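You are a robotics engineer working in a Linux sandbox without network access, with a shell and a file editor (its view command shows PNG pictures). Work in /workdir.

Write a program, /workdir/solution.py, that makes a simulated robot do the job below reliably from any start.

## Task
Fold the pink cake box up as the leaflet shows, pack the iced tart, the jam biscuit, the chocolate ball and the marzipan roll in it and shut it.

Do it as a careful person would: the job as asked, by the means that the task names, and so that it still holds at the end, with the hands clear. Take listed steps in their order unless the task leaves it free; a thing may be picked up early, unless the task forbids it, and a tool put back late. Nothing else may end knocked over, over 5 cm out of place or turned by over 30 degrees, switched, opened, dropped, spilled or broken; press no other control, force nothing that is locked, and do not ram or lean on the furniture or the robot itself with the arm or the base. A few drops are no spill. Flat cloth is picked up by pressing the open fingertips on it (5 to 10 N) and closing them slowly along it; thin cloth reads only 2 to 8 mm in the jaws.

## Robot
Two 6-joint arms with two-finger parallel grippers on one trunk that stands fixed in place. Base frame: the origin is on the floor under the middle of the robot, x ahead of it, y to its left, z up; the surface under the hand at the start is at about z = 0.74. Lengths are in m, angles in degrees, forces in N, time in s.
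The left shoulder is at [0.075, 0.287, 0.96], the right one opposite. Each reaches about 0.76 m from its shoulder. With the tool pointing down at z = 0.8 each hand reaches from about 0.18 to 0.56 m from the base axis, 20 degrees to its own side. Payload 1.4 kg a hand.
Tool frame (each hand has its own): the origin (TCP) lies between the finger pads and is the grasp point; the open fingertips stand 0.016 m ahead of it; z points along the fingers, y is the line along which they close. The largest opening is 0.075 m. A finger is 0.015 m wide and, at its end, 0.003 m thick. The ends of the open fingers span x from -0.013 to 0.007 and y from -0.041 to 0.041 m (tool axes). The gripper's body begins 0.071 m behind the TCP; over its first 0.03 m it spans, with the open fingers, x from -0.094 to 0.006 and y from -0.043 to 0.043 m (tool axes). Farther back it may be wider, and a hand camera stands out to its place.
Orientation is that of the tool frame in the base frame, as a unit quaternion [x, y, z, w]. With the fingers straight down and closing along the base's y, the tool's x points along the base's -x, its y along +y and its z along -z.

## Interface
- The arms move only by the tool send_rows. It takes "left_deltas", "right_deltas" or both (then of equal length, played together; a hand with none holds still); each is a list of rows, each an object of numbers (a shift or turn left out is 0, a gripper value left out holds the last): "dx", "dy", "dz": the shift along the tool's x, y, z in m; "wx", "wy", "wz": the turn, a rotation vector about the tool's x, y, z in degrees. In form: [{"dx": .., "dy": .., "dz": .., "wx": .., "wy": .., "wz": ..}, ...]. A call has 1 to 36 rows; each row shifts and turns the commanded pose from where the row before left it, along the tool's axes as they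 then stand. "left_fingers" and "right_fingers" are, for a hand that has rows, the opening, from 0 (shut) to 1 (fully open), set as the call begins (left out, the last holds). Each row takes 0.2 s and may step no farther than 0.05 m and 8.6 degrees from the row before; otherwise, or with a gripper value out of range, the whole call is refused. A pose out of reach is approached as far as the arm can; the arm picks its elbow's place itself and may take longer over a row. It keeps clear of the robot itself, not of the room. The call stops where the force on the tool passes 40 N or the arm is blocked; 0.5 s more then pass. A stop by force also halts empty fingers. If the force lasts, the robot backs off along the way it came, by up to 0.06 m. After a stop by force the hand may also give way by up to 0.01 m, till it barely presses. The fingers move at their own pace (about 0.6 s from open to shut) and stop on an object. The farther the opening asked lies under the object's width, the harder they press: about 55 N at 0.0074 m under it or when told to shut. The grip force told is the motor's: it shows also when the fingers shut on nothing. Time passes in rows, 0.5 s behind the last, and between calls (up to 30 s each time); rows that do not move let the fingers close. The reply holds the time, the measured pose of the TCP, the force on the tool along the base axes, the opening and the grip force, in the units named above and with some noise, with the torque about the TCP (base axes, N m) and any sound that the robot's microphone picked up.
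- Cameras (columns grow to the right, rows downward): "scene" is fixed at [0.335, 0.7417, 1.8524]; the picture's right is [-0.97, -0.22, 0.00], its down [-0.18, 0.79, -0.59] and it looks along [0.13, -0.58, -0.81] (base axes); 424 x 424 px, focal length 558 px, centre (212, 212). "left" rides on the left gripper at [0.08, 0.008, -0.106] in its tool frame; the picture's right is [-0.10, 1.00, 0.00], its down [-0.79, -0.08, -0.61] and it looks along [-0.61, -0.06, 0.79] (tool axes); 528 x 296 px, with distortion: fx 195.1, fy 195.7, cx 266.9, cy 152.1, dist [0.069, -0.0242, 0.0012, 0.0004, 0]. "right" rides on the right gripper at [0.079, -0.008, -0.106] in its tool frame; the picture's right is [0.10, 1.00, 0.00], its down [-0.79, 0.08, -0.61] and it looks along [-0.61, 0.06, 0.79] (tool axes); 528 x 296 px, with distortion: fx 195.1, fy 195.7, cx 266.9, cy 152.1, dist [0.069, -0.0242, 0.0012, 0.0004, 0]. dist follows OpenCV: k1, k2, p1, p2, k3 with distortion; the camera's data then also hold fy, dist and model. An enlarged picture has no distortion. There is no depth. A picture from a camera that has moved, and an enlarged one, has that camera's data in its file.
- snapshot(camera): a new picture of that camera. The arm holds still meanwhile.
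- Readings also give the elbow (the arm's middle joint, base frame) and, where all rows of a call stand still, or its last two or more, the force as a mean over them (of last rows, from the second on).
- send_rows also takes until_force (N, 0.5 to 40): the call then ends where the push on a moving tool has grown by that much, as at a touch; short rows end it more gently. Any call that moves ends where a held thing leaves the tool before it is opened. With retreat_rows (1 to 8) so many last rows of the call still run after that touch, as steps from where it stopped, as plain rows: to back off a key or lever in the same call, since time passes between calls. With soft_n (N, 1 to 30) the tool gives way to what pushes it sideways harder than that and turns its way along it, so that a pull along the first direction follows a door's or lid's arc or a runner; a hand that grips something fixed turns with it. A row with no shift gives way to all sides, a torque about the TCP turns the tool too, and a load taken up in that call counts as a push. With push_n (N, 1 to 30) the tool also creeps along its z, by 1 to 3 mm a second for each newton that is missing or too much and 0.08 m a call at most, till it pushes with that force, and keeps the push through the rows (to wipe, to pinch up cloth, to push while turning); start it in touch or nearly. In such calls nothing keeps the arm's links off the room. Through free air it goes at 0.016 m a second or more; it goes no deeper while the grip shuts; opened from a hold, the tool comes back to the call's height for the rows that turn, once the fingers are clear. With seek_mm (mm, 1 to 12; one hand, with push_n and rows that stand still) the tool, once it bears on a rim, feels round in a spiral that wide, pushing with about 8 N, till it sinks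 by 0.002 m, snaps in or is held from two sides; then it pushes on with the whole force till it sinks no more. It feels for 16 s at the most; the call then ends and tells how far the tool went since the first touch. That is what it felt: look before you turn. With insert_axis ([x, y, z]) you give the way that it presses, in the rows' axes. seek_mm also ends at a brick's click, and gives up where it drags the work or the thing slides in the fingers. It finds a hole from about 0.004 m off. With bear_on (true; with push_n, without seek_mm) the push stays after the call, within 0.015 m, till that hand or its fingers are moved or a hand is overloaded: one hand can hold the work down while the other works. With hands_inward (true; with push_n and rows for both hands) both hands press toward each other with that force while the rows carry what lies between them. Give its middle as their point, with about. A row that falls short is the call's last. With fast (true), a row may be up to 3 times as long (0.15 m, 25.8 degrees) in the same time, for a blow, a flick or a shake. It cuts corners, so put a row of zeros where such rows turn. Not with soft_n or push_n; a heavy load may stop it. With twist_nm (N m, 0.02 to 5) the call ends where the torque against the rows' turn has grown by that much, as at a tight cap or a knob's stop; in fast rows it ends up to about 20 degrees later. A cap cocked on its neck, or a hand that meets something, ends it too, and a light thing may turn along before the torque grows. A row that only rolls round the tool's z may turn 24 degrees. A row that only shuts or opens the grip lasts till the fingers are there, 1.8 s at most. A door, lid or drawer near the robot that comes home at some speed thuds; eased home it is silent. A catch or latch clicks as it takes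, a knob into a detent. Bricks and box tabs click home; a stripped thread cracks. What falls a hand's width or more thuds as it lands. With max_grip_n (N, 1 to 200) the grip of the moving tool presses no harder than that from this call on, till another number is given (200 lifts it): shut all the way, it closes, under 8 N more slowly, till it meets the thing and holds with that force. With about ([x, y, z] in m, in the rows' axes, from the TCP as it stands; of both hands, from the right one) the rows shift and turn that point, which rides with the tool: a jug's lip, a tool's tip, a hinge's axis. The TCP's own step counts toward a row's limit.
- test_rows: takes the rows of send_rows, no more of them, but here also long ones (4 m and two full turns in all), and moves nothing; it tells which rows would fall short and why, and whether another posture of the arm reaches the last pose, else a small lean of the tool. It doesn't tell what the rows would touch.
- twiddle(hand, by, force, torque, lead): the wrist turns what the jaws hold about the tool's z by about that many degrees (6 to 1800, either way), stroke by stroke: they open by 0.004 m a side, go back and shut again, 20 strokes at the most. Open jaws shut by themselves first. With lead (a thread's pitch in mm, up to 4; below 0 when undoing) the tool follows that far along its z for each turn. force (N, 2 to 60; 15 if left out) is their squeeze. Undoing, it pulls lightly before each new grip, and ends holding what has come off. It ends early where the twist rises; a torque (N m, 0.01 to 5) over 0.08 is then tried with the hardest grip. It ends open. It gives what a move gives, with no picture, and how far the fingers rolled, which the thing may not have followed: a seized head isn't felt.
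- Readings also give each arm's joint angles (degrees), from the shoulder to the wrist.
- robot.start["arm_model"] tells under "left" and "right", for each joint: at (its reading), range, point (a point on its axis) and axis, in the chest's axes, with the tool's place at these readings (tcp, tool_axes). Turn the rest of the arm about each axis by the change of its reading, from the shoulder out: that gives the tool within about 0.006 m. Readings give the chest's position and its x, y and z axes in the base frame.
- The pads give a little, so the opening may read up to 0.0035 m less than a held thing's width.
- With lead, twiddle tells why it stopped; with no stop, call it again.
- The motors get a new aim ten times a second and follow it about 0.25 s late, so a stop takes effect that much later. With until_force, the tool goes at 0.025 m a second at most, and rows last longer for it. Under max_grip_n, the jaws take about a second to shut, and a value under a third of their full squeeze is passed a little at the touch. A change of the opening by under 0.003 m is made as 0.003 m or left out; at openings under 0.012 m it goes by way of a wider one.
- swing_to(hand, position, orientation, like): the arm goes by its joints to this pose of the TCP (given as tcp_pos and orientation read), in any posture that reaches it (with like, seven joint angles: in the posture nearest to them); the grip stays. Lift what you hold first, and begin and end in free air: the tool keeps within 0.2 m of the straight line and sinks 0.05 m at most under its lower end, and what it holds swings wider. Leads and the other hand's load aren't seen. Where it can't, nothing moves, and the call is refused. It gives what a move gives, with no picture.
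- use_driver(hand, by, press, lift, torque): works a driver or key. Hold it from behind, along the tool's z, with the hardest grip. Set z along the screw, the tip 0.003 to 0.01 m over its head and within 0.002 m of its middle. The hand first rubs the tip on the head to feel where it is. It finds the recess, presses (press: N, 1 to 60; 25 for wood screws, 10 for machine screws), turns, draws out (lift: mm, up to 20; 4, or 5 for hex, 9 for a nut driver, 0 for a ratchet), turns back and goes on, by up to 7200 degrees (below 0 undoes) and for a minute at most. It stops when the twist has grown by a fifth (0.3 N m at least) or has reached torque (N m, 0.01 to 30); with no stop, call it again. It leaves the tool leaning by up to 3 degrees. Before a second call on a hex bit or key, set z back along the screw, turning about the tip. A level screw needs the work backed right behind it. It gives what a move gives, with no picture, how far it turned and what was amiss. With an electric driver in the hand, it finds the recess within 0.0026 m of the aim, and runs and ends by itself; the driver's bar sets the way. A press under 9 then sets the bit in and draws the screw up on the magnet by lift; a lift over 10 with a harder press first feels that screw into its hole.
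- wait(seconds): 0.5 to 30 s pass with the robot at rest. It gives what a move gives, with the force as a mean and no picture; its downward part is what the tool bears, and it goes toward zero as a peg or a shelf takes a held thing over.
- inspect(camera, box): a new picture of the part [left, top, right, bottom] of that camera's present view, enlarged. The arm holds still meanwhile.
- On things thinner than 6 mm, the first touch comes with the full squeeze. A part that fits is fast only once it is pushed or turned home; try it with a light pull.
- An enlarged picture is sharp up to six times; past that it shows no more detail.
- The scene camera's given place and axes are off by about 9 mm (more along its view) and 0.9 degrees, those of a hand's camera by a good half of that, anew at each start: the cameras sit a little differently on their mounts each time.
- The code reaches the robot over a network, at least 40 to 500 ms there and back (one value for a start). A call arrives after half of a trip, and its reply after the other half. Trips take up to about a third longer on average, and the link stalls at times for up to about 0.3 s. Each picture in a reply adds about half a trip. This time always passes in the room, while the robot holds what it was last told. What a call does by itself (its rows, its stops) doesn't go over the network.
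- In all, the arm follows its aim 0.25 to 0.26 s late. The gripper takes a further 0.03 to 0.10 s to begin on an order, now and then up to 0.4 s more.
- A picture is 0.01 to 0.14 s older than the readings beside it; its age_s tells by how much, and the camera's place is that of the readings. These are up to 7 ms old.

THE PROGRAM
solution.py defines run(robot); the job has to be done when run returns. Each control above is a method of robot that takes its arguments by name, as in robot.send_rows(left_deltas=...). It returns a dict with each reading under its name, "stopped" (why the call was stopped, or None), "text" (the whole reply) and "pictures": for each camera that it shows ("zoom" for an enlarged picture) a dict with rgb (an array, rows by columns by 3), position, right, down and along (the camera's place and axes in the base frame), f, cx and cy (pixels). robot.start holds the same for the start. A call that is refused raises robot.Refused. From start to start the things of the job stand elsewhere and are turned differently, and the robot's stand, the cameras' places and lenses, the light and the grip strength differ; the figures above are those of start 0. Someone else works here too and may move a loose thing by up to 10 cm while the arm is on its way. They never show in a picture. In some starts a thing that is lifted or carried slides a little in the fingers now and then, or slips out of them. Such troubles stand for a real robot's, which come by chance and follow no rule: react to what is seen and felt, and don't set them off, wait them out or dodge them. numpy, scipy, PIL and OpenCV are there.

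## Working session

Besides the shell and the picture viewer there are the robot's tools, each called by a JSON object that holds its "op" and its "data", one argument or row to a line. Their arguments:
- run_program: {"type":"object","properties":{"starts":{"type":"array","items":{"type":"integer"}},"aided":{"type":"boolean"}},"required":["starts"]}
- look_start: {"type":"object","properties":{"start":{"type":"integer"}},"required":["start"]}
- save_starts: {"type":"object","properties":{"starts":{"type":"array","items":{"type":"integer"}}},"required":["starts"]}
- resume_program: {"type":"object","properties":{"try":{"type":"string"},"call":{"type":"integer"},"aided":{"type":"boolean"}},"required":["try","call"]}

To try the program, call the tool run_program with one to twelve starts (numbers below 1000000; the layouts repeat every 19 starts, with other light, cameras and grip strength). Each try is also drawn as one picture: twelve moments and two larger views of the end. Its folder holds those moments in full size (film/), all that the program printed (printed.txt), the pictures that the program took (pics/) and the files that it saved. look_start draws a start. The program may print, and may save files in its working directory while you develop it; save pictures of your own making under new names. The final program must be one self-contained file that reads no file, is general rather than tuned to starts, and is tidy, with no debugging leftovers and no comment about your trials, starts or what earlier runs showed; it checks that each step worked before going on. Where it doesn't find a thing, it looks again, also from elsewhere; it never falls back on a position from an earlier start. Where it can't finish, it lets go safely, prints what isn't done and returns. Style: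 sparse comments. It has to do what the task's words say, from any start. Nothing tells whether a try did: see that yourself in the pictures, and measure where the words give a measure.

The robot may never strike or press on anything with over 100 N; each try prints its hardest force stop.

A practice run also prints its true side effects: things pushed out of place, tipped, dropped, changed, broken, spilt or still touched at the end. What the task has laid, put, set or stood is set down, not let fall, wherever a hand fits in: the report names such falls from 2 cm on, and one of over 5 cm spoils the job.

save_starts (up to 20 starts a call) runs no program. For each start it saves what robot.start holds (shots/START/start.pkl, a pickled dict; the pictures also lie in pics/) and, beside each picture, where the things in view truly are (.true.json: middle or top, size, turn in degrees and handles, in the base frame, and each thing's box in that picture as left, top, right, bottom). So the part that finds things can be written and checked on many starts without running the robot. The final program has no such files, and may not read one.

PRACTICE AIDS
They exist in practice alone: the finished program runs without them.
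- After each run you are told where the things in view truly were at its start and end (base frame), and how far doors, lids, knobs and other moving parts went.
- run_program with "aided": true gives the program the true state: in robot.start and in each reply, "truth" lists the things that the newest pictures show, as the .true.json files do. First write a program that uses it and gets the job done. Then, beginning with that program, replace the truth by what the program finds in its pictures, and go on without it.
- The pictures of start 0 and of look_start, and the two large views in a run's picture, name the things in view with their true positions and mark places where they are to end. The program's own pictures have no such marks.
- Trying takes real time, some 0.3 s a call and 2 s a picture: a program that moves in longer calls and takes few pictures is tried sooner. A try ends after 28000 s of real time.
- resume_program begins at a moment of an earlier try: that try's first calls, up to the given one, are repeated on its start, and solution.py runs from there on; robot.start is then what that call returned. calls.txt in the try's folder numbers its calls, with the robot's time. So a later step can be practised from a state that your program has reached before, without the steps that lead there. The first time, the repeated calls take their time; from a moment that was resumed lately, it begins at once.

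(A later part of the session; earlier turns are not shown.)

{"op": "run_program", "data": {
  "starts": [75001,75102,75203,75304,75405,75506,75607,75708,75809,75910,76011,76112],
  "aided": false
}}

```text
start 75001: the program ran to its end; ended at 1064 s after 483 calls; force stops 1, the hardest at 40 N; side effects: none; picture: runs/135_start75001/film.png
truly, at the start (base frame, m): pink cake box middle [0.335, 0.27, 0.741], turned -84.0 degrees; iced tart middle [0.466, -0.228, 0.756], turned -125.0 degrees; pink cake box inside top [0.339, 0.27, 0.742], turned -84.0 degrees; jam biscuit middle [0.41, -0.306, 0.756], turned -125.0 degrees; chocolate ball middle [0.368, -0.158, 0.759], turned -125.0 degrees; marzipan roll middle [0.312, -0.237, 0.756], turned -119.0 degrees; pink cake box right front ear middle [0.266, 0.147, 0.741], turned to -0.0 degrees (shut 90.0, open 0.0); pink cake box right outer wall middle [0.348, 0.153, 0.741], turned to -0.0 degrees (shut 90.0, open 0.0); pink cake box right wall top middle [0.352, 0.125, 0.741], turned to 0.0 degrees (shut 90.0, open 0.0); pink cake box right inner wall middle [0.355, 0.098, 0.741], turned to 0.0 degrees (shut 90.0, open 0.0); cake sheet middle [0.389, -0.232, 0.744], turned -125.0 degrees; pink cake box front wall middle [0.252, 0.26, 0.741], turned to 0.0 degrees (shut 90.0, open 0.0); pink cake box right back ear middle [0.431, 0.166, 0.741], turned to 0.0 degrees (shut 90.0, open 0.0); pink cake box back wall middle [0.419, 0.279, 0.741], turned to -0.0 degrees (shut 90.0, open 0.0); pink cake box right lid wing middle [0.516, 0.188, 0.741], turned to 0.0 degrees (shut 90.0, open 0.0); pink cake box left front ear middle [0.24, 0.374, 0.741], turned to -0.0 degrees (shut 90.0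, open 0.0)
truly, at the end (base frame, m): cake sheet middle [0.389, -0.232, 0.744], turned -125.0 degrees; pink cake box left wall top middle [0.39, 0.212, 0.793], turned to 88.8 degrees (shut 90.0, open 0.0); pink cake box left outer wall middle [0.389, 0.214, 0.767], turned to 89.5 degrees (shut 90.0, open 0.0); pink cake box lid middle [0.431, 0.133, 0.791], turned to 90.7 degrees (shut 90.0, open 0.0); pink cake box tuck flap middle [0.384, 0.108, 0.766], turned to 95.7 degrees (shut 90.0, open 0.0); pink cake box front wall middle [0.379, 0.106, 0.767], turned to 89.1 degrees (shut 90.0, open 0.0); pink cake box right wall top middle [0.473, 0.055, 0.793], turned to 89.5 degrees (shut 90.0, open 0.0); pink cake box right outer wall middle [0.474, 0.053, 0.767], turned to 89.5 degrees (shut 90.0, open 0.0); pink cake box right lid wing middle [0.468, 0.06, 0.771], turned to 90.7 degrees (shut 90.0, open 0.0); pink cake box right inner wall middle [0.472, 0.057, 0.768], turned to 89.7 degrees (shut 90.0, open 0.0)
truly, parts that move: pink cake box right front ear turns from 90 (shut) to 0 (open) degrees: -0 at the start, -9.2 to 149.5 on the way, 89.5 at the end; pink cake box right outer wall turns from 90 (shut) to 0 (open) degrees: -0 at the start, -0 to 90.4 on the way, 89.5 at the end; pink cake box right wall top turns from 90 (shut) to 0 (open) degrees: 0 at the start, -0.1 to 102.2 on the way, 89.5 at the end; pink cake box right inner wall turns from 90 (shut) to 0 (open) degrees: 0 at the start, -0.1 to 107.3 on the way, 89.7 at the end; pink cake box front wall turns from 90 (shut) to 0 (open) degrees: 0 at the start, 0 to 145.2 on the way, 89.1 at the end; pink cake box right back ear turns from 90 (shut) to 0 (open) degrees: 0 at the start, -4.7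 to 146.3 on the way, 89.5 at the end; pink cake box back wall turns from 90 (shut) to 0 (open) degrees: -0 at the start, -0.1 to 139.8 on the way, 91.5 at the end; pink cake box right lid wing turns from 90 (shut) to 0 (open) degrees: 0 at the start, 0 to 153.8 on the way, 90.7 at the end

start 75102: the program ran to its end; ended at 945 s after 503 calls; force stops 0; side effects: none; picture: runs/135_start75102/film.png
truly, at the start (base frame, m): pink cake box middle [0.372, 0.25, 0.741], turned -90.0 degrees; iced tart middle [0.373, -0.064, 0.756], turned 8.0 degrees; pink cake box inside top [0.376, 0.25, 0.742], turned -90.0 degrees; jam biscuit middle [0.468, -0.05, 0.756], turned 8.0 degrees; chocolate ball middle [0.391, -0.182, 0.759], turned 8.0 degrees; marzipan roll middle [0.486, -0.168, 0.756], turned 14.0 degrees; pink cake box front wall middle [0.287, 0.25, 0.741], turned to 0.0 degrees (shut 90.0, open 0.0); pink cake box right front ear middle [0.289, 0.136, 0.741], turned to -0.0 degrees (shut 90.0, open 0.0); pink cake box right outer wall middle [0.372, 0.133, 0.741], turned to -0.0 degrees (shut 90.0, open 0.0); pink cake box right wall top middle [0.372, 0.105, 0.741], turned to 0.0 degrees (shut 90.0, open 0.0); pink cake box back wall middle [0.456, 0.25, 0.741], turned to -0.0 degrees (shut 90.0, open 0.0); pink cake box right inner wall middle [0.372, 0.077, 0.741], turned to 0.0 degrees (shut 90.0, open 0.0); pink cake box right back ear middle [0.455, 0.136, 0.741], turned to 0.0 degrees (shut 90.0, open 0.0); pink cake box left front ear middle [0.288, 0.364, 0.741], turned to -0.0 degrees (shut 90.0, open 0.0); pink cake box left outer wall middle [0.371, 0.367, 0.741], turned to -0.0 degrees (shut 90.0, open 0.0); pink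 cake box left wall top middle [0.371, 0.395, 0.741], turned to 0.0 degrees (shut 90.0, open 0.0)
truly, at the end (base frame, m): pink cake box left wall top middle [0.386, 0.203, 0.793], turned to 89.2 degrees (shut 90.0, open 0.0); cake sheet middle [0.43, -0.116, 0.744], turned 8.0 degrees; pink cake box left outer wall middle [0.385, 0.205, 0.767], turned to 89.5 degrees (shut 90.0, open 0.0); pink cake box left inner wall middle [0.387, 0.2, 0.768], turned to 90.0 degrees (shut 90.0, open 0.0); pink cake box lid middle [0.421, 0.121, 0.791], turned to 90.8 degrees (shut 90.0, open 0.0); pink cake box tuck flap middle [0.372, 0.1, 0.766], turned to 97.3 degrees (shut 90.0, open 0.0); pink cake box front wall middle [0.367, 0.098, 0.767], turned to 89.2 degrees (shut 90.0, open 0.0); pink cake box right wall top middle [0.456, 0.04, 0.793], turned to 88.1 degrees (shut 90.0, open 0.0); pink cake box right outer wall middle [0.457, 0.038, 0.767], turned to 89.5 degrees (shut 90.0, open 0.0); pink cake box right inner wall middle [0.455, 0.042, 0.768], turned to 91.1 degrees (shut 90.0, open 0.0); pink cake box right lid wing middle [0.451, 0.047, 0.771], turned to 97.8 degrees (shut 90.0, open 0.0)
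truly, parts that move: pink cake box front wall turns from 90 (shut) to 0 (open) degrees: 0 at the start, 0 to 144.6 on the way, 89.2 at the end; pink cake box right front ear turns from 90 (shut) to 0 (open) degrees: -0 at the start, -8 to 153.2 on the way, 89.5 at the end; pink cake box right outer wall turns from 90 (shut) to 0 (open) degrees: -0 at the start, -0 to 90.5 on the way, 89.5 at the end; pink cake box right wall top turns from 90 (shut) to 0 (open) degrees: 0 at the start, -0.7 to 102.2 on the way, 88.1 at the end; pink cake box back wall turns from 90 (shut) to 0 (open) degrees: -0 at the start, -0.1 to 143.2 on the way, 91.5 at the end; pink cake box right inner wall turns from 90 (shut) to 0 (open) degrees: 0 at the start, -0.5 to 108.8 on the way, 91.1 at the end; pink cake box right back ear turns from 90 (shut) to 0 (open) degrees: 0 at the start, -11.5 to 146.8 on the way, 89.5 at the end; pink cake box left front ear turns from 90 (shut) to 0 (open) degrees: -0 at the start, -8 to 147.9 on the way, 89.5 at the end

start 75203: the program ran to its end; ended at 958 s after 508 calls; force stops 0; side effects: none; picture: runs/135_start75203/film.png
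truly, at the start (base frame, m): pink cake box middle [0.386, 0.184, 0.741], turned -56.0 degrees; iced tart middle [0.561, -0.219, 0.756], turned 177.0 degrees; pink cake box inside top [0.389, 0.187, 0.742], turned -56.0 degrees; jam biscuit middle [0.465, -0.213, 0.756], turned 177.0 degrees; chocolate ball middle [0.568, -0.099, 0.759], turned 177.0 degrees; marzipan roll middle [0.472, -0.093, 0.756], turned -177.0 degrees; pink cake box front wall middle [0.316, 0.138, 0.741], turned to 0.0 degrees (shut 90.0, open 0.0); pink cake box right front ear middle [0.38, 0.043, 0.741], turned to -0.0 degrees (shut 90.0, open 0.0); pink cake box right outer wall middle [0.451, 0.087, 0.741], turned to -0.0 degrees (shut 90.0, open 0.0); pink cake box left front ear middle [0.254, 0.233, 0.741], turned to -0.0 degrees (shut 90.0, open 0.0); pink cake box right wall top middle [0.466, 0.063, 0.741], turned to 0.0 degrees (shut 90.0, open 0.0); pink cake box left outer wall middle [0.321, 0.282, 0.741], turned to -0.0 degrees (shut 90.0, open 0.0); pink cake box right inner wall middle [0.482, 0.04, 0.741], turned to 0.0 degrees (shut 90.0, open 0.0); pink cake box back wall middle [0.456, 0.231, 0.741], turned to -0.0 degrees (shut 90.0, open 0.0); pink cake box left wall top middle [0.305, 0.305, 0.741], turned to 0.0 degrees (shut 90.0, open 0.0); pink cake box right back ear middle [0.518, 0.135, 0.741], turned to 0.0 degrees (shut 90.0, open 0.0)
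truly, at the end (base frame, m): pink cake box left wall top middle [0.383, 0.21, 0.793], turned to 89.4 degrees (shut 90.0, open 0.0); pink cake box left outer wall middle [0.382, 0.212, 0.767], turned to 89.5 degrees (shut 90.0, open 0.0); cake sheet middle [0.517, -0.156, 0.744], turned 177.0 degrees; pink cake box lid middle [0.42, 0.129, 0.791], turned to 90.7 degrees (shut 90.0, open 0.0); pink cake box tuck flap middle [0.371, 0.107, 0.766], turned to 95.1 degrees (shut 90.0, open 0.0); pink cake box front wall middle [0.367, 0.105, 0.767], turned to 89.1 degrees (shut 90.0, open 0.0); pink cake box right wall top middle [0.458, 0.049, 0.793], turned to 90.3 degrees (shut 90.0, open 0.0); pink cake box right outer wall middle [0.459, 0.047, 0.767], turned to 89.5 degrees (shut 90.0, open 0.0); pink cake box right lid wing middle [0.453, 0.055, 0.771], turned to 94.6 degrees (shut 90.0, open 0.0); pink cake box right inner wall middle [0.456, 0.051, 0.767], turned to 88.9 degrees (shut 90.0, open 0.0)
truly, parts that move: pink cake box front wall turns from 90 (shut) to 0 (open) degrees: 0 at the start, 0 to 145.1 on the way, 89.1 at the end; pink cake box right front ear turns from 90 (shut) to 0 (open) degrees: -0 at the start, -9.1 to 150.4 on the way, 89.5 at the end; pink cake box right outer wall turns from 90 (shut) to 0 (open) degrees: -0 at the start, -0 to 90.4 on the way, 89.5 at the end; pink cake box left front ear turns from 90 (shut) to 0 (open) degrees: -0 at the start, -9.1 to 148.3 on the way, 89.5 at the end; pink cake box right wall top turns from 90 (shut) to 0 (open) degrees: 0 at the start, -0.1 to 100.4 on the way, 90.3 at the end; pink cake box left outer wall turns from 90 (shut) to 0 (open) degrees: -0 at the start, -0.4 to 90.5 on the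 way, 89.5 at the end; pink cake box right inner wall turns from 90 (shut) to 0 (open) degrees: 0 at the start, 0 to 106.5 on the way, 88.9 at the end; pink cake box back wall turns from 90 (shut) to 0 (open) degrees: -0 at the start, -0.2 to 137.6 on the way, 91.5 at the end

start 75304: the program ran to its end; ended at 1059 s after 563 calls; force stops 0; side effects: none; picture: runs/135_start75304/film.png
truly, at the start (base frame, m): pink cake box middle [0.316, 0.155, 0.741], turned -111.0 degrees; iced tart middle [0.373, -0.206, 0.756], turned -88.0 degrees; pink cake box inside top [0.32, 0.153, 0.742], turned -111.0 degrees; jam biscuit middle [0.376, -0.302, 0.756], turned -88.0 degrees; chocolate ball middle [0.253, -0.209, 0.759], turned -88.0 degrees; marzipan roll middle [0.256, -0.305, 0.756], turned -82.0 degrees; pink cake box right wall top middle [0.263, 0.019, 0.741], turned to 0.0 degrees (shut 90.0, open 0.0); pink cake box right outer wall middle [0.273, 0.046, 0.741], turned to -0.0 degrees (shut 90.0, open 0.0); pink cake box right inner wall middle [0.253, -0.007, 0.741], turned to 0.0 degrees (shut 90.0, open 0.0); cake sheet middle [0.314, -0.255, 0.744], turned -88.0 degrees; pink cake box right back ear middle [0.351, 0.018, 0.741], turned to 0.0 degrees (shut 90.0, open 0.0); pink cake box right front ear middle [0.197, 0.079, 0.741], turned to -0.0 degrees (shut 90.0, open 0.0); pink cake box back wall middle [0.395, 0.124, 0.741], turned to -0.0 degrees (shut 90.0, open 0.0); pink cake box front wall middle [0.238, 0.185, 0.741], turned to 0.0 degrees (shut 90.0, open 0.0); pink cake box right lid wing middle [0.437, -0.003, 0.741], turned to 0.0 degrees (shut 90.0, open 0.0); pink cake box lid middle [0.472, 0.093, 0.741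], turned to -0.0 degrees (shut 90.0, open 0.0)
truly, at the end (base frame, m): cake sheet middle [0.315, -0.255, 0.744], turned -88.0 degrees; pink cake box left wall top middle [0.387, 0.212, 0.793], turned to 90.3 degrees (shut 90.0, open 0.0); pink cake box left outer wall middle [0.386, 0.214, 0.767], turned to 89.5 degrees (shut 90.0, open 0.0); pink cake box left lid wing middle [0.388, 0.206, 0.772], turned to 88.8 degrees (shut 90.0, open 0.0); pink cake box lid middle [0.427, 0.133, 0.791], turned to 90.6 degrees (shut 90.0, open 0.0); pink cake box tuck flap middle [0.377, 0.108, 0.766], turned to 91.7 degrees (shut 90.0, open 0.0); pink cake box front wall middle [0.374, 0.106, 0.767], turned to 89.1 degrees (shut 90.0, open 0.0); pink cake box right wall top middle [0.467, 0.054, 0.793], turned to 87.9 degrees (shut 90.0, open 0.0); pink cake box right outer wall middle [0.468, 0.052, 0.767], turned to 89.5 degrees (shut 90.0, open 0.0); pink cake box right lid wing middle [0.462, 0.058, 0.772], turned to 88.8 degrees (shut 90.0, open 0.0); pink cake box right inner wall middle [0.465, 0.056, 0.768], turned to 91.3 degrees (shut 90.0, open 0.0)
truly, parts that move: pink cake box right wall top turns from 90 (shut) to 0 (open) degrees: 0 at the start, 0 to 99.8 on the way, 87.9 at the end; pink cake box right outer wall turns from 90 (shut) to 0 (open) degrees: -0 at the start, -0 to 90.5 on the way, 89.5 at the end; pink cake box right inner wall turns from 90 (shut) to 0 (open) degrees: 0 at the start, 0 to 107.1 on the way, 91.3 at the end; pink cake box right back ear turns from 90 (shut) to 0 (open) degrees: 0 at the start, -3.8 to 148.1 on the way, 89.5 at the end; pink cake box right front ear turns from 90 (shut) to 0 (open) degrees: -0 at the start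, -8.7 to 145.3 on the way, 89.5 at the end; pink cake box back wall turns from 90 (shut) to 0 (open) degrees: -0 at the start, -0.2 to 139.4 on the way, 91.5 at the end; pink cake box front wall turns from 90 (shut) to 0 (open) degrees: 0 at the start, 0 to 144.9 on the way, 89.1 at the end; pink cake box right lid wing turns from 90 (shut) to 0 (open) degrees: 0 at the start, 0 to 144.7 on the way, 88.8 at the end
Once more, as the box is not where it was.

start 75405: the program ran to its end; ended at 1083 s after 492 calls; force stops 0; side effects: none; picture: runs/135_start75405/film.png
truly, at the start (base frame, m): pink cake box middle [0.364, 0.221, 0.741], turned -141.0 degrees; iced tart middle [0.468, -0.179, 0.756], turned -45.0 degrees; pink cake box inside top [0.366, 0.217, 0.742], turned -141.0 degrees; jam biscuit middle [0.536, -0.247, 0.756], turned -45.0 degrees; chocolate ball middle [0.384, -0.265, 0.759], turned -45.0 degrees; marzipan roll middle [0.452, -0.332, 0.756], turned -39.0 degrees; cake sheet middle [0.46, -0.256, 0.744], turned -45.0 degrees; pink cake box right wall top middle [0.251, 0.128, 0.741], turned to 0.0 degrees (shut 90.0, open 0.0); pink cake box right inner wall middle [0.23, 0.111, 0.741], turned to 0.0 degrees (shut 90.0, open 0.0); pink cake box right outer wall middle [0.273, 0.146, 0.741], turned to -0.0 degrees (shut 90.0, open 0.0); pink cake box right back ear middle [0.328, 0.084, 0.741], turned to 0.0 degrees (shut 90.0, open 0.0); pink cake box right front ear middle [0.223, 0.212, 0.741], turned to -0.0 degrees (shut 90.0, open 0.0); pink cake box right lid wing middle [0.393, 0.024, 0.741], turned to 0.0 degrees (shut 90.0, open 0.0); pink cake box back wall middle [0.417, 0.155, 0.741], turned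 to -0.0 degrees (shut 90.0, open 0.0); pink cake box front wall middle [0.31, 0.286, 0.741], turned to 0.0 degrees (shut 90.0, open 0.0); pink cake box lid middle [0.47, 0.091, 0.741], turned to 0.0 degrees (shut 90.0, open 0.0)
truly, at the end (base frame, m): cake sheet middle [0.46, -0.256, 0.744], turned -45.0 degrees; pink cake box left wall top middle [0.397, 0.209, 0.793], turned to 90.2 degrees (shut 90.0, open 0.0); pink cake box left outer wall middle [0.396, 0.211, 0.767], turned to 89.5 degrees (shut 90.0, open 0.0); pink cake box left lid wing middle [0.399, 0.203, 0.772], turned to 88.8 degrees (shut 90.0, open 0.0); pink cake box lid middle [0.442, 0.132, 0.791], turned to 90.6 degrees (shut 90.0, open 0.0); pink cake box back wall middle [0.492, 0.162, 0.767], turned to 91.5 degrees (shut 90.0, open 0.0); pink cake box tuck flap middle [0.394, 0.104, 0.766], turned to 91.5 degrees (shut 90.0, open 0.0); pink cake box front wall middle [0.391, 0.103, 0.767], turned to 89.0 degrees (shut 90.0, open 0.0); pink cake box right wall top middle [0.487, 0.056, 0.793], turned to 88.0 degrees (shut 90.0, open 0.0)
truly, parts that move: pink cake box right wall top turns from 90 (shut) to 0 (open) degrees: 0 at the start, 0 to 99.9 on the way, 88 at the end; pink cake box right inner wall turns from 90 (shut) to 0 (open) degrees: 0 at the start, 0 to 107.1 on the way, 91.1 at the end; pink cake box right outer wall turns from 90 (shut) to 0 (open) degrees: -0 at the start, -0 to 90.5 on the way, 89.5 at the end; pink cake box right back ear turns from 90 (shut) to 0 (open) degrees: 0 at the start, -13.1 to 152.5 on the way, 89.5 at the end; pink cake box right front ear turns from 90 (shut) to 0 (open) degrees: -0 at the start, -7.2 to 154.4 on the way, 89.5 at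 the end; pink cake box right lid wing turns from 90 (shut) to 0 (open) degrees: 0 at the start, 0 to 145.2 on the way, 88.8 at the end; pink cake box back wall turns from 90 (shut) to 0 (open) degrees: -0 at the start, -0.1 to 144 on the way, 91.5 at the end; pink cake box front wall turns from 90 (shut) to 0 (open) degrees: 0 at the start, 0 to 144.2 on the way, 89 at the end

start 75506: the program ran to its end; ended at 1168 s after 496 calls; force stops 0; side effects: none; picture: runs/135_start75506/film.png
truly, at the start (base frame, m): pink cake box middle [0.407, 0.15, 0.741], turned -84.0 degrees; iced tart middle [0.486, -0.153, 0.756], turned -41.0 degrees; pink cake box inside top [0.411, 0.151, 0.742], turned -84.0 degrees; jam biscuit middle [0.558, -0.216, 0.756], turned -41.0 degrees; chocolate ball middle [0.408, -0.244, 0.759], turned -41.0 degrees; marzipan roll middle [0.48, -0.307, 0.756], turned -35.0 degrees; cake sheet middle [0.483, -0.23, 0.744], turned -41.0 degrees; pink cake box front wall middle [0.323, 0.141, 0.741], turned to 0.0 degrees (shut 90.0, open 0.0); pink cake box right front ear middle [0.337, 0.028, 0.741], turned to -0.0 degrees (shut 90.0, open 0.0); pink cake box right outer wall middle [0.42, 0.034, 0.741], turned to -0.0 degrees (shut 90.0, open 0.0); pink cake box right wall top middle [0.423, 0.006, 0.741], turned to 0.0 degrees (shut 90.0, open 0.0); pink cake box left front ear middle [0.312, 0.254, 0.741], turned to -0.0 degrees (shut 90.0, open 0.0); pink cake box right inner wall middle [0.426, -0.022, 0.741], turned to 0.0 degrees (shut 90.0, open 0.0); pink cake box left outer wall middle [0.394, 0.266, 0.741], turned to -0.0 degrees (shut 90.0, open 0.0); pink cake box back wall middle [0.491, 0.159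, 0.741], turned to -0.0 degrees (shut 90.0, open 0.0); pink cake box right back ear middle [0.502, 0.046, 0.741], turned to 0.0 degrees (shut 90.0, open 0.0)
truly, at the end (base frame, m): cake sheet middle [0.484, -0.23, 0.744], turned -41.0 degrees; pink cake box left wall top middle [0.375, 0.203, 0.793], turned to 88.5 degrees (shut 90.0, open 0.0); pink cake box left outer wall middle [0.374, 0.205, 0.767], turned to 89.5 degrees (shut 90.0, open 0.0); pink cake box lid middle [0.412, 0.123, 0.791], turned to 90.8 degrees (shut 90.0, open 0.0); pink cake box back wall middle [0.465, 0.148, 0.767], turned to 91.5 degrees (shut 90.0, open 0.0); pink cake box tuck flap middle [0.364, 0.1, 0.766], turned to 96.5 degrees (shut 90.0, open 0.0); pink cake box front wall middle [0.359, 0.098, 0.767], turned to 89.2 degrees (shut 90.0, open 0.0); pink cake box right wall top middle [0.45, 0.043, 0.793], turned to 88.3 degrees (shut 90.0, open 0.0); pink cake box right outer wall middle [0.451, 0.041, 0.767], turned to 89.5 degrees (shut 90.0, open 0.0); pink cake box right lid wing middle [0.446, 0.049, 0.771], turned to 94.2 degrees (shut 90.0, open 0.0); pink cake box right inner wall middle [0.449, 0.045, 0.768], turned to 90.9 degrees (shut 90.0, open 0.0)
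truly, parts that move: pink cake box front wall turns from 90 (shut) to 0 (open) degrees: 0 at the start, 0 to 145.6 on the way, 89.2 at the end; pink cake box right front ear turns from 90 (shut) to 0 (open) degrees: -0 at the start, -10.1 to 148.5 on the way, 89.5 at the end; pink cake box right outer wall turns from 90 (shut) to 0 (open) degrees: -0 at the start, -0 to 90.5 on the way, 89.5 at the end; pink cake box right wall top turns from 90 (shut) to 0 (open) degrees: 0 at the start, -0.4 to 90.1 on the way, 88.3 at the end; pink cake box left front ear turns from 90 (shut) to 0 (open) degrees: -0 at the start, -10.1 to 151.5 on the way, 89.5 at the end; pink cake box right inner wall turns from 90 (shut) to 0 (open) degrees: 0 at the start, -0.2 to 108 on the way, 90.9 at the end; pink cake box left outer wall turns from 90 (shut) to 0 (open) degrees: -0 at the start, -0 to 90.5 on the way, 89.5 at the end; pink cake box back wall turns from 90 (shut) to 0 (open) degrees: -0 at the start, -0.3 to 144.2 on the way, 91.5 at the end

start 75607: the program ran to its end; ended at 902 s after 486 calls; force stops 0; side effects: none; picture: runs/135_start75607/film.png
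truly, at the start (base frame, m): pink cake box middle [0.306, 0.212, 0.741], turned -71.0 degrees; iced tart middle [0.419, -0.12, 0.756], turned -98.0 degrees; pink cake box inside top [0.309, 0.214, 0.742], turned -71.0 degrees; jam biscuit middle [0.405, -0.215, 0.756], turned -98.0 degrees; chocolate ball middle [0.3, -0.103, 0.759], turned -98.0 degrees; marzipan roll middle [0.286, -0.198, 0.756], turned -92.0 degrees; pink cake box right outer wall middle [0.344, 0.102, 0.741], turned to -0.0 degrees (shut 90.0, open 0.0); pink cake box right front ear middle [0.265, 0.077, 0.741], turned to -0.0 degrees (shut 90.0, open 0.0); pink cake box right wall top middle [0.353, 0.075, 0.741], turned to 0.0 degrees (shut 90.0, open 0.0); pink cake box right inner wall middle [0.362, 0.049, 0.741], turned to 0.0 degrees (shut 90.0, open 0.0); pink cake box front wall middle [0.226, 0.185, 0.741], turned to 0.0 degrees (shut 90.0, open 0.0); pink cake box right back ear middle [0.421, 0.132, 0.741], turned to 0.0 degrees (shut 90.0, open 0.0); pink cake box back wall middle [0.386, 0.24, 0.741], turned to -0.0 degrees (shut 90.0, open 0.0); cake sheet middle [0.352, -0.159, 0.744], turned -98.0 degrees; pink cake box right lid wing middle [0.5, 0.172, 0.741], turned to 0.0 degrees (shut 90.0, open 0.0); pink cake box left outer wall middle [0.267, 0.323, 0.741], turned to -0.0 degrees (shut 90.0, open 0.0)
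truly, at the end (base frame, m): cake sheet middle [0.353, -0.159, 0.744], turned -98.0 degrees; pink cake box left wall top middle [0.392, 0.21, 0.793], turned to 89.3 degrees (shut 90.0, open 0.0); pink cake box left outer wall middle [0.391, 0.212, 0.767], turned to 89.5 degrees (shut 90.0, open 0.0); pink cake box lid middle [0.43, 0.13, 0.791], turned to 90.7 degrees (shut 90.0, open 0.0); pink cake box tuck flap middle [0.38, 0.106, 0.766], turned to 93.4 degrees (shut 90.0, open 0.0); pink cake box front wall middle [0.377, 0.104, 0.767], turned to 89.1 degrees (shut 90.0, open 0.0); pink cake box right wall top middle [0.468, 0.049, 0.793], turned to 87.7 degrees (shut 90.0, open 0.0); pink cake box right outer wall middle [0.469, 0.047, 0.767], turned to 89.5 degrees (shut 90.0, open 0.0); pink cake box right lid wing middle [0.463, 0.055, 0.772], turned to 92.1 degrees (shut 90.0, open 0.0); pink cake box right inner wall middle [0.467, 0.052, 0.768], turned to 91.5 degrees (shut 90.0, open 0.0)
truly, parts that move: pink cake box right outer wall turns from 90 (shut) to 0 (open) degrees: -0 at the start, -0 to 90.5 on the way, 89.5 at the end; pink cake box right front ear turns from 90 (shut) to 0 (open) degrees: -0 at the start, -8.3 to 153.3 on the way, 89.5 at the end; pink cake box right wall top turns from 90 (shut) to 0 (open) degrees: 0 at the start, -0.1 to 100.7 on the way, 87.7 at the end; pink cake box right inner wall turns from 90 (shut) to 0 (open) degrees: 0 at the start, 0 to 104.9 on the way, 91.5 at the end; pink cake box front wall turns from 90 (shut) to 0 (open) degrees: 0 at the start, 0 to 144.8 on the way, 89.1 at the end; pink cake box right back ear turns from 90 (shut) to 0 (open) degrees: 0 at the start, -5.6 to 153.8 on the way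, 89.5 at the end; pink cake box back wall turns from 90 (shut) to 0 (open) degrees: -0 at the start, -0.2 to 140.3 on the way, 91.5 at the end; pink cake box right lid wing turns from 90 (shut) to 0 (open) degrees: 0 at the start, -0.5 to 156.6 on the way, 92.1 at the end

start 75708: the program ran to its end; ended at 1058 s after 544 calls; force stops 0; side effects: none; picture: runs/135_start75708/film.png
truly, at the start (base frame, m): pink cake box middle [0.324, 0.172, 0.741], turned -120.0 degrees; iced tart middle [0.492, -0.21, 0.757], turned 155.0 degrees; pink cake box inside top [0.328, 0.17, 0.742], turned -120.0 degrees; jam biscuit middle [0.405, -0.17, 0.757], turned 155.0 degrees; chocolate ball middle [0.542, -0.101, 0.76], turned 155.0 degrees; marzipan roll middle [0.455, -0.061, 0.758], turned 161.0 degrees; pink cake box right outer wall middle [0.266, 0.07, 0.741], turned to 0.0 degrees (shut 90.0, open 0.0); pink cake box back wall middle [0.398, 0.129, 0.741], turned to 0.0 degrees (shut 90.0, open 0.0); pink cake box right back ear middle [0.339, 0.031, 0.741], turned to 0.0 degrees (shut 90.0, open 0.0); pink cake box right wall top middle [0.252, 0.046, 0.741], turned to 0.0 degrees (shut 90.0, open 0.0); pink cake box front wall middle [0.251, 0.214, 0.741], turned to 0.0 degrees (shut 90.0, open 0.0); pink cake box right front ear middle [0.196, 0.114, 0.741], turned to 0.0 degrees (shut 90.0, open 0.0); pink cake box right inner wall middle [0.238, 0.022, 0.741], turned to 0.0 degrees (shut 90.0, open 0.0); pink cake box left outer wall middle [0.383, 0.273, 0.741], turned to -0.0 degrees (shut 90.0, open 0.0); pink cake box lid middle [0.47, 0.088, 0.741], turned to -0.1 degrees (shut 90.0, open 0.0); pink cake box right lid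 wing middle [0.421, -0.001, 0.741], turned to -0.1 degrees (shut 90.0, open 0.0)
truly, at the end (base frame, m): pink cake box left wall top middle [0.391, 0.205, 0.793], turned to 89.6 degrees (shut 90.0, open 0.0); pink cake box left outer wall middle [0.39, 0.207, 0.767], turned to 89.5 degrees (shut 90.0, open 0.0); pink cake box left inner wall middle [0.392, 0.202, 0.768], turned to 89.6 degrees (shut 90.0, open 0.0); cake sheet middle [0.475, -0.131, 0.744], turned 154.0 degrees; pink cake box lid middle [0.426, 0.123, 0.791], turned to 90.7 degrees (shut 90.0, open 0.0); pink cake box back wall middle [0.479, 0.146, 0.767], turned to 91.5 degrees (shut 90.0, open 0.0); pink cake box tuck flap middle [0.376, 0.102, 0.766], turned to 94.3 degrees (shut 90.0, open 0.0); pink cake box front wall middle [0.372, 0.1, 0.767], turned to 89.1 degrees (shut 90.0, open 0.0); pink cake box right wall top middle [0.461, 0.042, 0.793], turned to 87.7 degrees (shut 90.0, open 0.0); pink cake box right outer wall middle [0.462, 0.04, 0.767], turned to 89.5 degrees (shut 90.0, open 0.0); pink cake box right lid wing middle [0.457, 0.047, 0.771], turned to 88.9 degrees (shut 90.0, open 0.0)
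truly, parts that move: pink cake box right outer wall turns from 90 (shut) to 0 (open) degrees: 0 at the start, 0 to 90.3 on the way, 89.5 at the end; pink cake box back wall turns from 90 (shut) to 0 (open) degrees: 0 at the start, -0.1 to 143.3 on the way, 91.5 at the end; pink cake box right back ear turns from 90 (shut) to 0 (open) degrees: 0 at the start, -11.5 to 147 on the way, 89.5 at the end; pink cake box right wall top turns from 90 (shut) to 0 (open) degrees: 0 at the start, 0 to 95.7 on the way, 87.7 at the end; pink cake box front wall turns from 90 (shut) to 0 (open) degrees: 0 at the start, 0 to 145 on the way, 89.1 at the end; pink cake box right front ear turns from 90 (shut) to 0 (open) degrees: 0 at the start, -8.9 to 147.8 on the way, 89.5 at the end; pink cake box right inner wall turns from 90 (shut) to 0 (open) degrees: 0 at the start, 0 to 106.9 on the way, 91.5 at the end; pink cake box left outer wall turns from 90 (shut) to 0 (open) degrees: -0 at the start, -0.2 to 90.5 on the way, 89.5 at the end
Once more, as the lid does not stay shut.
Once more, as the left hand does not get to the box.
Giving up, as the left hand does not get to the box. Not done: shutting the lid

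start 75809: the program ran to its end; ended at 1041 s after 557 calls; force stops 0; side effects: none; picture: runs/135_start75809/film.png
truly, at the start (base frame, m): pink cake box middle [0.466, 0.186, 0.741], turned -95.0 degrees; iced tart middle [0.513, -0.246, 0.756], turned 120.0 degrees; pink cake box inside top [0.47, 0.185, 0.742], turned -95.0 degrees; jam biscuit middle [0.465, -0.163, 0.756], turned 120.0 degrees; chocolate ball middle [0.617, -0.187, 0.759], turned 120.0 degrees; marzipan roll middle [0.569, -0.104, 0.756], turned 126.0 degrees; pink cake box right front ear middle [0.373, 0.08, 0.741], turned to -0.0 degrees (shut 90.0, open 0.0); pink cake box front wall middle [0.382, 0.193, 0.741], turned to 0.0 degrees (shut 90.0, open 0.0); pink cake box right outer wall middle [0.456, 0.069, 0.741], turned to -0.0 degrees (shut 90.0, open 0.0); pink cake box right wall top middle [0.453, 0.041, 0.741], turned to 0.0 degrees (shut 90.0, open 0.0); pink cake box right inner wall middle [0.45, 0.013, 0.741], turned to 0.0 degrees (shut 90.0, open 0.0); pink cake box left front ear middle [0.394, 0.307, 0.741], turned to -0.0 degrees (shut 90.0, open 0.0); pink cake box right back ear middle [0.538, 0.065, 0.741], turned to 0.0 degrees (shut 90.0, open 0.0); pink cake box left outer wall middle [0.476, 0.302, 0.741], turned to -0.0 degrees (shut 90.0, open 0.0); pink cake box back wall middle [0.55, 0.178, 0.741], turned to -0.0 degrees (shut 90.0, open 0.0); pink cake box left wall top middle [0.479, 0.33, 0.741], turned to 0.0 degrees (shut 90.0, open 0.0)
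truly, at the end (base frame, m): pink cake box left wall top middle [0.383, 0.202, 0.793], turned to 90.1 degrees (shut 90.0, open 0.0); pink cake box left outer wall middle [0.382, 0.204, 0.767], turned to 89.5 degrees (shut 90.0, open 0.0); pink cake box left inner wall middle [0.384, 0.199, 0.767], turned to 89.1 degrees (shut 90.0, open 0.0); pink cake box left lid wing middle [0.383, 0.196, 0.771], turned to 88.8 degrees (shut 90.0, open 0.0); cake sheet middle [0.541, -0.175, 0.744], turned 120.0 degrees; pink cake box lid middle [0.42, 0.121, 0.791], turned to 90.7 degrees (shut 90.0, open 0.0); pink cake box back wall middle [0.472, 0.146, 0.767], turned to 91.5 degrees (shut 90.0, open 0.0); pink cake box tuck flap middle [0.371, 0.099, 0.766], turned to 95.5 degrees (shut 90.0, open 0.0); pink cake box front wall middle [0.367, 0.097, 0.767], turned to 89.1 degrees (shut 90.0, open 0.0); pink cake box right wall top middle [0.457, 0.041, 0.793], turned to 88.4 degrees (shut 90.0, open 0.0); pink cake box right outer wall middle [0.458, 0.039, 0.767], turned to 89.5 degrees (shut 90.0, open 0.0); pink cake box right lid wing middle [0.453, 0.045, 0.771], turned to 88.8 degrees (shut 90.0, open 0.0); pink cake box right inner wall middle [0.456, 0.043, 0.768], turned to 90.8 degrees (shut 90.0, open 0.0)
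truly, parts that move: pink cake box right front ear turns from 90 (shut) to 0 (open) degrees: -0 at the start, -7.8 to 142.3 on the way, 89.5 at the end; pink cake box front wall turns from 90 (shut) to 0 (open) degrees: 0 at the start, 0 to 144.5 on the way, 89.1 at the end; pink cake box right outer wall turns from 90 (shut) to 0 (open) degrees: -0 at the start, -0 to 90.4 on the way, 89.5 at the end; pink cake box right wall top turns from 90 (shut) to 0 (open) degrees: 0 at the start, -0.7 to 101.9 on the way, 88.4 at the end; pink cake box right inner wall turns from 90 (shut) to 0 (open) degrees: 0 at the start, -0.6 to 106.7 on the way, 90.8 at the end; pink cake box left front ear turns from 90 (shut) to 0 (open) degrees: -0 at the start, -7.8 to 147.4 on the way, 89.5 at the end; pink cake box right back ear turns from 90 (shut) to 0 (open) degrees: 0 at the start, -13.2 to 148.7 on the way, 89.5 at the end; pink cake box left outer wall turns from 90 (shut) to 0 (open) degrees: -0 at the start, -0.3 to 90.5 on the way, 89.5 at the end
Once more, as the lid does not stay shut.
Once more, as the left hand does not get to the box.
Giving up, as the left hand does not get to the box. Not done: shutting the lid

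start 75910: the program ran to its end; ended at 931 s after 488 calls; force stops 0; side effects: none; picture: runs/135_start75910/film.png
truly, at the start (base frame, m): pink cake box middle [0.488, 0.182, 0.741], turned -62.0 degrees; iced tart middle [0.53, -0.366, 0.756], turned 103.0 degrees; pink cake box inside top [0.492, 0.184, 0.742], turned -62.0 degrees; jam biscuit middle [0.509, -0.273, 0.756], turned 103.0 degrees; chocolate ball middle [0.647, -0.34, 0.759], turned 103.0 degrees; marzipan roll middle [0.626, -0.246, 0.756], turned 109.0 degrees; pink cake box front wall middle [0.414, 0.142, 0.741], turned to 0.0 degrees (shut 90.0, open 0.0); pink cake box right front ear middle [0.47, 0.042, 0.741], turned to -0.0 degrees (shut 90.0, open 0.0); pink cake box left front ear middle [0.361, 0.243, 0.741], turned to -0.0 degrees (shut 90.0, open 0.0); pink cake box right outer wall middle [0.544, 0.079, 0.741], turned to -0.0 degrees (shut 90.0, open 0.0); pink cake box left outer wall middle [0.433, 0.285, 0.741], turned to -0.0 degrees (shut 90.0, open 0.0); pink cake box right wall top middle [0.557, 0.054, 0.741], turned to 0.0 degrees (shut 90.0, open 0.0); pink cake box left wall top middle [0.419, 0.31, 0.741], turned to 0.0 degrees (shut 90.0, open 0.0); pink cake box right inner wall middle [0.571, 0.029, 0.741], turned to 0.0 degrees (shut 90.0, open 0.0); pink cake box left inner wall middle [0.406, 0.334, 0.741], turned to 0.0 degrees (shut 90.0, open 0.0); pink cake box back wall middle [0.563, 0.222, 0.741], turned to -0.0 degrees (shut 90.0, open 0.0)
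truly, at the end (base frame, m): pink cake box left wall top middle [0.36, 0.217, 0.793], turned to 89.9 degrees (shut 90.0, open 0.0); pink cake box left outer wall middle [0.359, 0.219, 0.767], turned to 89.5 degrees (shut 90.0, open 0.0); pink cake box left inner wall middle [0.362, 0.214, 0.767], turned to 89.3 degrees (shut 90.0, open 0.0); cake sheet middle [0.579, -0.306, 0.744], turned 103.0 degrees; pink cake box lid middle [0.397, 0.136, 0.791], turned to 90.8 degrees (shut 90.0, open 0.0); pink cake box tuck flap middle [0.348, 0.114, 0.766], turned to 97.4 degrees (shut 90.0, open 0.0); pink cake box front wall middle [0.343, 0.111, 0.767], turned to 89.2 degrees (shut 90.0, open 0.0); pink cake box right wall top middle [0.434, 0.055, 0.793], turned to 87.8 degrees (shut 90.0, open 0.0); pink cake box right outer wall middle [0.434, 0.053, 0.767], turned to 89.5 degrees (shut 90.0, open 0.0); pink cake box right inner wall middle [0.432, 0.057, 0.768], turned to 91.4 degrees (shut 90.0, open 0.0)
truly, parts that move: pink cake box front wall turns from 90 (shut) to 0 (open) degrees: 0 at the start, 0 to 144.9 on the way, 89.2 at the end; pink cake box right front ear turns from 90 (shut) to 0 (open) degrees: -0 at the start, -8.7 to 150 on the way, 89.5 at the end; pink cake box left front ear turns from 90 (shut) to 0 (open) degrees: -0 at the start, -8.7 to 148.7 on the way, 89.5 at the end; pink cake box right outer wall turns from 90 (shut) to 0 (open) degrees: -0 at the start, -0.1 to 90.5 on the way, 89.5 at the end; pink cake box left outer wall turns from 90 (shut) to 0 (open) degrees: -0 at the start, -0.1 to 90.5 on the way, 89.5 at the end; pink cake box right wall top turns from 90 (shut) to 0 (open) degrees: 0 at the start, -0.1 to 103 on the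 way, 87.8 at the end; pink cake box left wall top turns from 90 (shut) to 0 (open) degrees: 0 at the start, -0.1 to 103.4 on the way, 89.9 at the end; pink cake box right inner wall turns from 90 (shut) to 0 (open) degrees: 0 at the start, 0 to 107.3 on the way, 91.4 at the end

start 76011: the program ran to its end; ended at 1109 s after 516 calls; force stops 1, the hardest at 40 N; side effects: none; picture: runs/135_start76011/film.png
truly, at the start (base frame, m): pink cake box middle [0.336, 0.183, 0.741], turned -122.0 degrees; iced tart middle [0.547, -0.304, 0.756], turned -168.0 degrees; pink cake box inside top [0.339, 0.181, 0.742], turned -122.0 degrees; jam biscuit middle [0.453, -0.323, 0.756], turned -168.0 degrees; chocolate ball middle [0.522, -0.186, 0.759], turned -168.0 degrees; marzipan roll middle [0.428, -0.206, 0.756], turned -162.0 degrees; pink cake box right outer wall middle [0.274, 0.084, 0.741], turned to -0.0 degrees (shut 90.0, open 0.0); pink cake box right back ear middle [0.346, 0.042, 0.741], turned to 0.0 degrees (shut 90.0, open 0.0); pink cake box right wall top middle [0.259, 0.06, 0.741], turned to 0.0 degrees (shut 90.0, open 0.0); pink cake box right inner wall middle [0.244, 0.036, 0.741], turned to 0.0 degrees (shut 90.0, open 0.0); pink cake box back wall middle [0.407, 0.138, 0.741], turned to -0.0 degrees (shut 90.0, open 0.0); pink cake box right front ear middle [0.205, 0.13, 0.741], turned to -0.0 degrees (shut 90.0, open 0.0); pink cake box front wall middle [0.264, 0.228, 0.741], turned to 0.0 degrees (shut 90.0, open 0.0); pink cake box right lid wing middle [0.426, 0.007, 0.741], turned to 0.0 degrees (shut 90.0, open 0.0); pink cake box lid middle [0.478, 0.094, 0.741], turned to -0.0 degrees (shut 90.0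, open 0.0); pink cake box left outer wall middle [0.398, 0.282, 0.741], turned to -0.0 degrees (shut 90.0, open 0.0)
truly, at the end (base frame, m): cake sheet middle [0.488, -0.255, 0.744], turned -168.0 degrees; pink cake box left wall top middle [0.381, 0.226, 0.793], turned to 90.1 degrees (shut 90.0, open 0.0); pink cake box left outer wall middle [0.38, 0.228, 0.767], turned to 89.5 degrees (shut 90.0, open 0.0); pink cake box lid middle [0.421, 0.147, 0.791], turned to 90.7 degrees (shut 90.0, open 0.0); pink cake box tuck flap middle [0.372, 0.122, 0.766], turned to 94.4 degrees (shut 90.0, open 0.0); pink cake box front wall middle [0.368, 0.12, 0.767], turned to 89.1 degrees (shut 90.0, open 0.0); pink cake box right wall top middle [0.461, 0.068, 0.793], turned to 88.4 degrees (shut 90.0, open 0.0); pink cake box right outer wall middle [0.462, 0.066, 0.767], turned to 89.5 degrees (shut 90.0, open 0.0); pink cake box right lid wing middle [0.456, 0.073, 0.771], turned to 92.5 degrees (shut 90.0, open 0.0)
truly, parts that move: pink cake box right outer wall turns from 90 (shut) to 0 (open) degrees: -0 at the start, -0 to 90.5 on the way, 89.5 at the end; pink cake box right back ear turns from 90 (shut) to 0 (open) degrees: 0 at the start, 0 to 145.1 on the way, 89.5 at the end; pink cake box right wall top turns from 90 (shut) to 0 (open) degrees: 0 at the start, -0.1 to 103.2 on the way, 88.4 at the end; pink cake box right inner wall turns from 90 (shut) to 0 (open) degrees: 0 at the start, -1.2 to 109.5 on the way, 90.8 at the end; pink cake box back wall turns from 90 (shut) to 0 (open) degrees: -0 at the start, -0.2 to 136.8 on the way, 91.5 at the end; pink cake box right front ear turns from 90 (shut) to 0 (open) degrees: -0 at the start, -9 to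 152.6 on the way, 89.5 at the end; pink cake box front wall turns from 90 (shut) to 0 (open) degrees: 0 at the start, 0 to 145.1 on the way, 89.1 at the end; pink cake box right lid wing turns from 90 (shut) to 0 (open) degrees: 0 at the start, 0 to 156.9 on the way, 92.5 at the end

start 76112: the program ran to its end; ended at 864 s after 476 calls; force stops 0; side effects: none; picture: runs/135_start76112/film.png
truly, at the start (base frame, m): pink cake box middle [0.336, 0.229, 0.741], turned -94.0 degrees; iced tart middle [0.392, -0.104, 0.756], turned -33.0 degrees; pink cake box inside top [0.34, 0.228, 0.742], turned -94.0 degrees; jam biscuit middle [0.472, -0.156, 0.756], turned -33.0 degrees; chocolate ball middle [0.327, -0.205, 0.759], turned -33.0 degrees; marzipan roll middle [0.408, -0.257, 0.756], turned -27.0 degrees; cake sheet middle [0.4, -0.181, 0.744], turned -33.0 degrees; pink cake box right outer wall middle [0.327, 0.112, 0.741], turned to -0.0 degrees (shut 90.0, open 0.0); pink cake box right wall top middle [0.325, 0.084, 0.741], turned to 0.0 degrees (shut 90.0, open 0.0); pink cake box right front ear middle [0.245, 0.121, 0.741], turned to -0.0 degrees (shut 90.0, open 0.0); pink cake box right inner wall middle [0.323, 0.056, 0.741], turned to 0.0 degrees (shut 90.0, open 0.0); pink cake box right back ear middle [0.41, 0.109, 0.741], turned to 0.0 degrees (shut 90.0, open 0.0); pink cake box front wall middle [0.252, 0.235, 0.741], turned to 0.0 degrees (shut 90.0, open 0.0); pink cake box back wall middle [0.421, 0.222, 0.741], turned to -0.0 degrees (shut 90.0, open 0.0); pink cake box right lid wing middle [0.498, 0.114, 0.741], turned to 0.0 degrees (shut 90.0, open 0.0); pink cake box lid middle [0.504, 0.216, 0.741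], turned to 0.0 degrees (shut 90.0, open 0.0)
truly, at the end (base frame, m): cake sheet middle [0.4, -0.181, 0.744], turned -33.0 degrees; pink cake box left wall top middle [0.389, 0.225, 0.793], turned to 90.2 degrees (shut 90.0, open 0.0); pink cake box left outer wall middle [0.388, 0.227, 0.767], turned to 89.5 degrees (shut 90.0, open 0.0); pink cake box left inner wall middle [0.39, 0.222, 0.767], turned to 89.0 degrees (shut 90.0, open 0.0); pink cake box lid middle [0.428, 0.145, 0.791], turned to 90.6 degrees (shut 90.0, open 0.0); pink cake box back wall middle [0.48, 0.17, 0.767], turned to 91.5 degrees (shut 90.0, open 0.0); pink cake box tuck flap middle [0.377, 0.12, 0.766], turned to 90.1 degrees (shut 90.0, open 0.0); pink cake box front wall middle [0.375, 0.119, 0.767], turned to 89.0 degrees (shut 90.0, open 0.0); pink cake box right wall top middle [0.467, 0.065, 0.793], turned to 91.0 degrees (shut 90.0, open 0.0)
truly, parts that move: pink cake box right outer wall turns from 90 (shut) to 0 (open) degrees: -0 at the start, -0.1 to 90.5 on the way, 89.5 at the end; pink cake box right wall top turns from 90 (shut) to 0 (open) degrees: 0 at the start, -0.1 to 100.4 on the way, 91 at the end; pink cake box right front ear turns from 90 (shut) to 0 (open) degrees: -0 at the start, -8.3 to 150.1 on the way, 89.5 at the end; pink cake box right inner wall turns from 90 (shut) to 0 (open) degrees: 0 at the start, 0 to 106.8 on the way, 88.2 at the end; pink cake box right back ear turns from 90 (shut) to 0 (open) degrees: 0 at the start, -13.2 to 151 on the way, 89.5 at the end; pink cake box front wall turns from 90 (shut) to 0 (open) degrees: 0 at the start, 0 to 144.7 on the way, 89 at the end; pink cake box back wall turns from 90 (shut) to 0 (open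) degrees: -0 at the start, -0.2 to 144.1 on the way, 91.5 at the end; pink cake box right lid wing turns from 90 (shut) to 0 (open) degrees: 0 at the start, 0 to 152.7 on the way, 89.6 at the end
```

```bash
cd /workdir && for s in 75708 75809; do tail -42 runs/135_start$s/calls.txt | awk '{printf "%s %s %s | ", $1,$2,$4}'; echo; ls runs/135_start$s/pics/*.png | tail -16 | xargs -n1 basename | tr '\n' ' '; echo; done; cat ps.py
```

```text
503 981.9 send_rows | 504 983.6 send_rows | 505 986.1 send_rows | 506 986.3 snapshot | 507 988.0 send_rows | 508 989.5 send_rows | 509 992.4 send_rows | 510 993.8 send_rows | 511 995.3 send_rows | 512 1000.8 send_rows | 513 1003.5 send_rows | 514 1003.7 snapshot | 515 1003.9 snapshot | 516 1011.5 send_rows | 517 1016.4 send_rows | 518 1016.6 snapshot | 519 1017.6 send_rows | 520 1017.8 snapshot | 521 1018.9 send_rows | 522 1019.1 snapshot | 523 1020.1 send_rows | 524 1020.3 snapshot | 525 1021.9 send_rows | 526 1023.6 send_rows | 527 1028.5 send_rows | 528 1029.4 send_rows | 529 1032.0 send_rows | 530 1032.2 snapshot | 531 1032.5 snapshot | 532 1039.8 send_rows | 533 1044.7 send_rows | 534 1044.9 snapshot | 535 1045.9 send_rows | 536 1046.1 snapshot | 537 1047.2 send_rows | 538 1047.3 snapshot | 539 1048.4 send_rows | 540 1048.5 snapshot | 541 1050.2 send_rows | 542 1051.7 send_rows | 543 1056.6 send_rows | 544 1057.5 send_rows | 
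532_left.png 541_left.png 544_left.png 559_left.png 567_scene.png 568_left.png 571_left.png 573_left.png 575_left.png 577_left.png 583_scene.png 584_left.png 587_left.png 589_left.png 591_left.png 593_left.png 
516 970.0 send_rows | 517 971.6 send_rows | 518 973.8 send_rows | 519 973.9 snapshot | 520 975.5 send_rows | 521 976.9 send_rows | 522 979.9 send_rows | 523 981.3 send_rows | 524 982.6 send_rows | 525 987.5 send_rows | 526 990.0 send_rows | 527 990.1 snapshot | 528 990.3 snapshot | 529 997.4 send_rows | 530 1002.3 send_rows | 531 1002.4 snapshot | 532 1003.3 send_rows | 533 1003.4 snapshot | 534 1004.3 send_rows | 535 1004.4 snapshot | 536 1005.3 send_rows | 537 1005.4 snapshot | 538 1006.9 send_rows | 539 1008.3 send_rows | 540 1013.1 send_rows | 541 1013.9 send_rows | 542 1016.5 send_rows | 543 1016.5 snapshot | 544 1016.7 snapshot | 545 1023.9 send_rows | 546 1028.7 send_rows | 547 1028.8 snapshot | 548 1029.8 send_rows | 549 1029.9 snapshot | 550 1030.8 send_rows | 551 1030.9 snapshot | 552 1031.8 send_rows | 553 1031.9 snapshot | 554 1033.4 send_rows | 555 1035.0 send_rows | 556 1039.8 send_rows | 557 1040.6 send_rows | 
546_left.png 554_left.png 557_left.png 572_left.png 580_scene.png 581_left.png 584_left.png 586_left.png 588_left.png 590_left.png 596_scene.png 597_left.png 600_left.png 602_left.png 604_left.png 606_left.png 
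"""ps.py run n...: montage of a try's own pictures, with the fingertips' place"""
import sys,glob,json,cv2,numpy as np
ims=[]
for n in sys.argv[2:]:
    p=glob.glob(f'runs/{sys.argv[1]}/pics/{int(n):03d}_*.png')[0]; d=json.load(open(p[:-3]+'json'))
    im=cv2.imread(p); im=np.ascontiguousarray(im[:250,84:444]) if im.shape[1]==528 else cv2.resize(im,(360,250))
    cv2.putText(im,f"{n} {np.rint(np.array(d['position'])*1000).astype(int)}",(3,244),0,0.45,(0,255,255),1); ims.append(im)
while len(ims)%4: ims.append(ims[0]*0)
cv2.imwrite('m.png',np.vstack([np.hstack(ims[i:i+4]) for i in range(0,len(ims),4)]))
```

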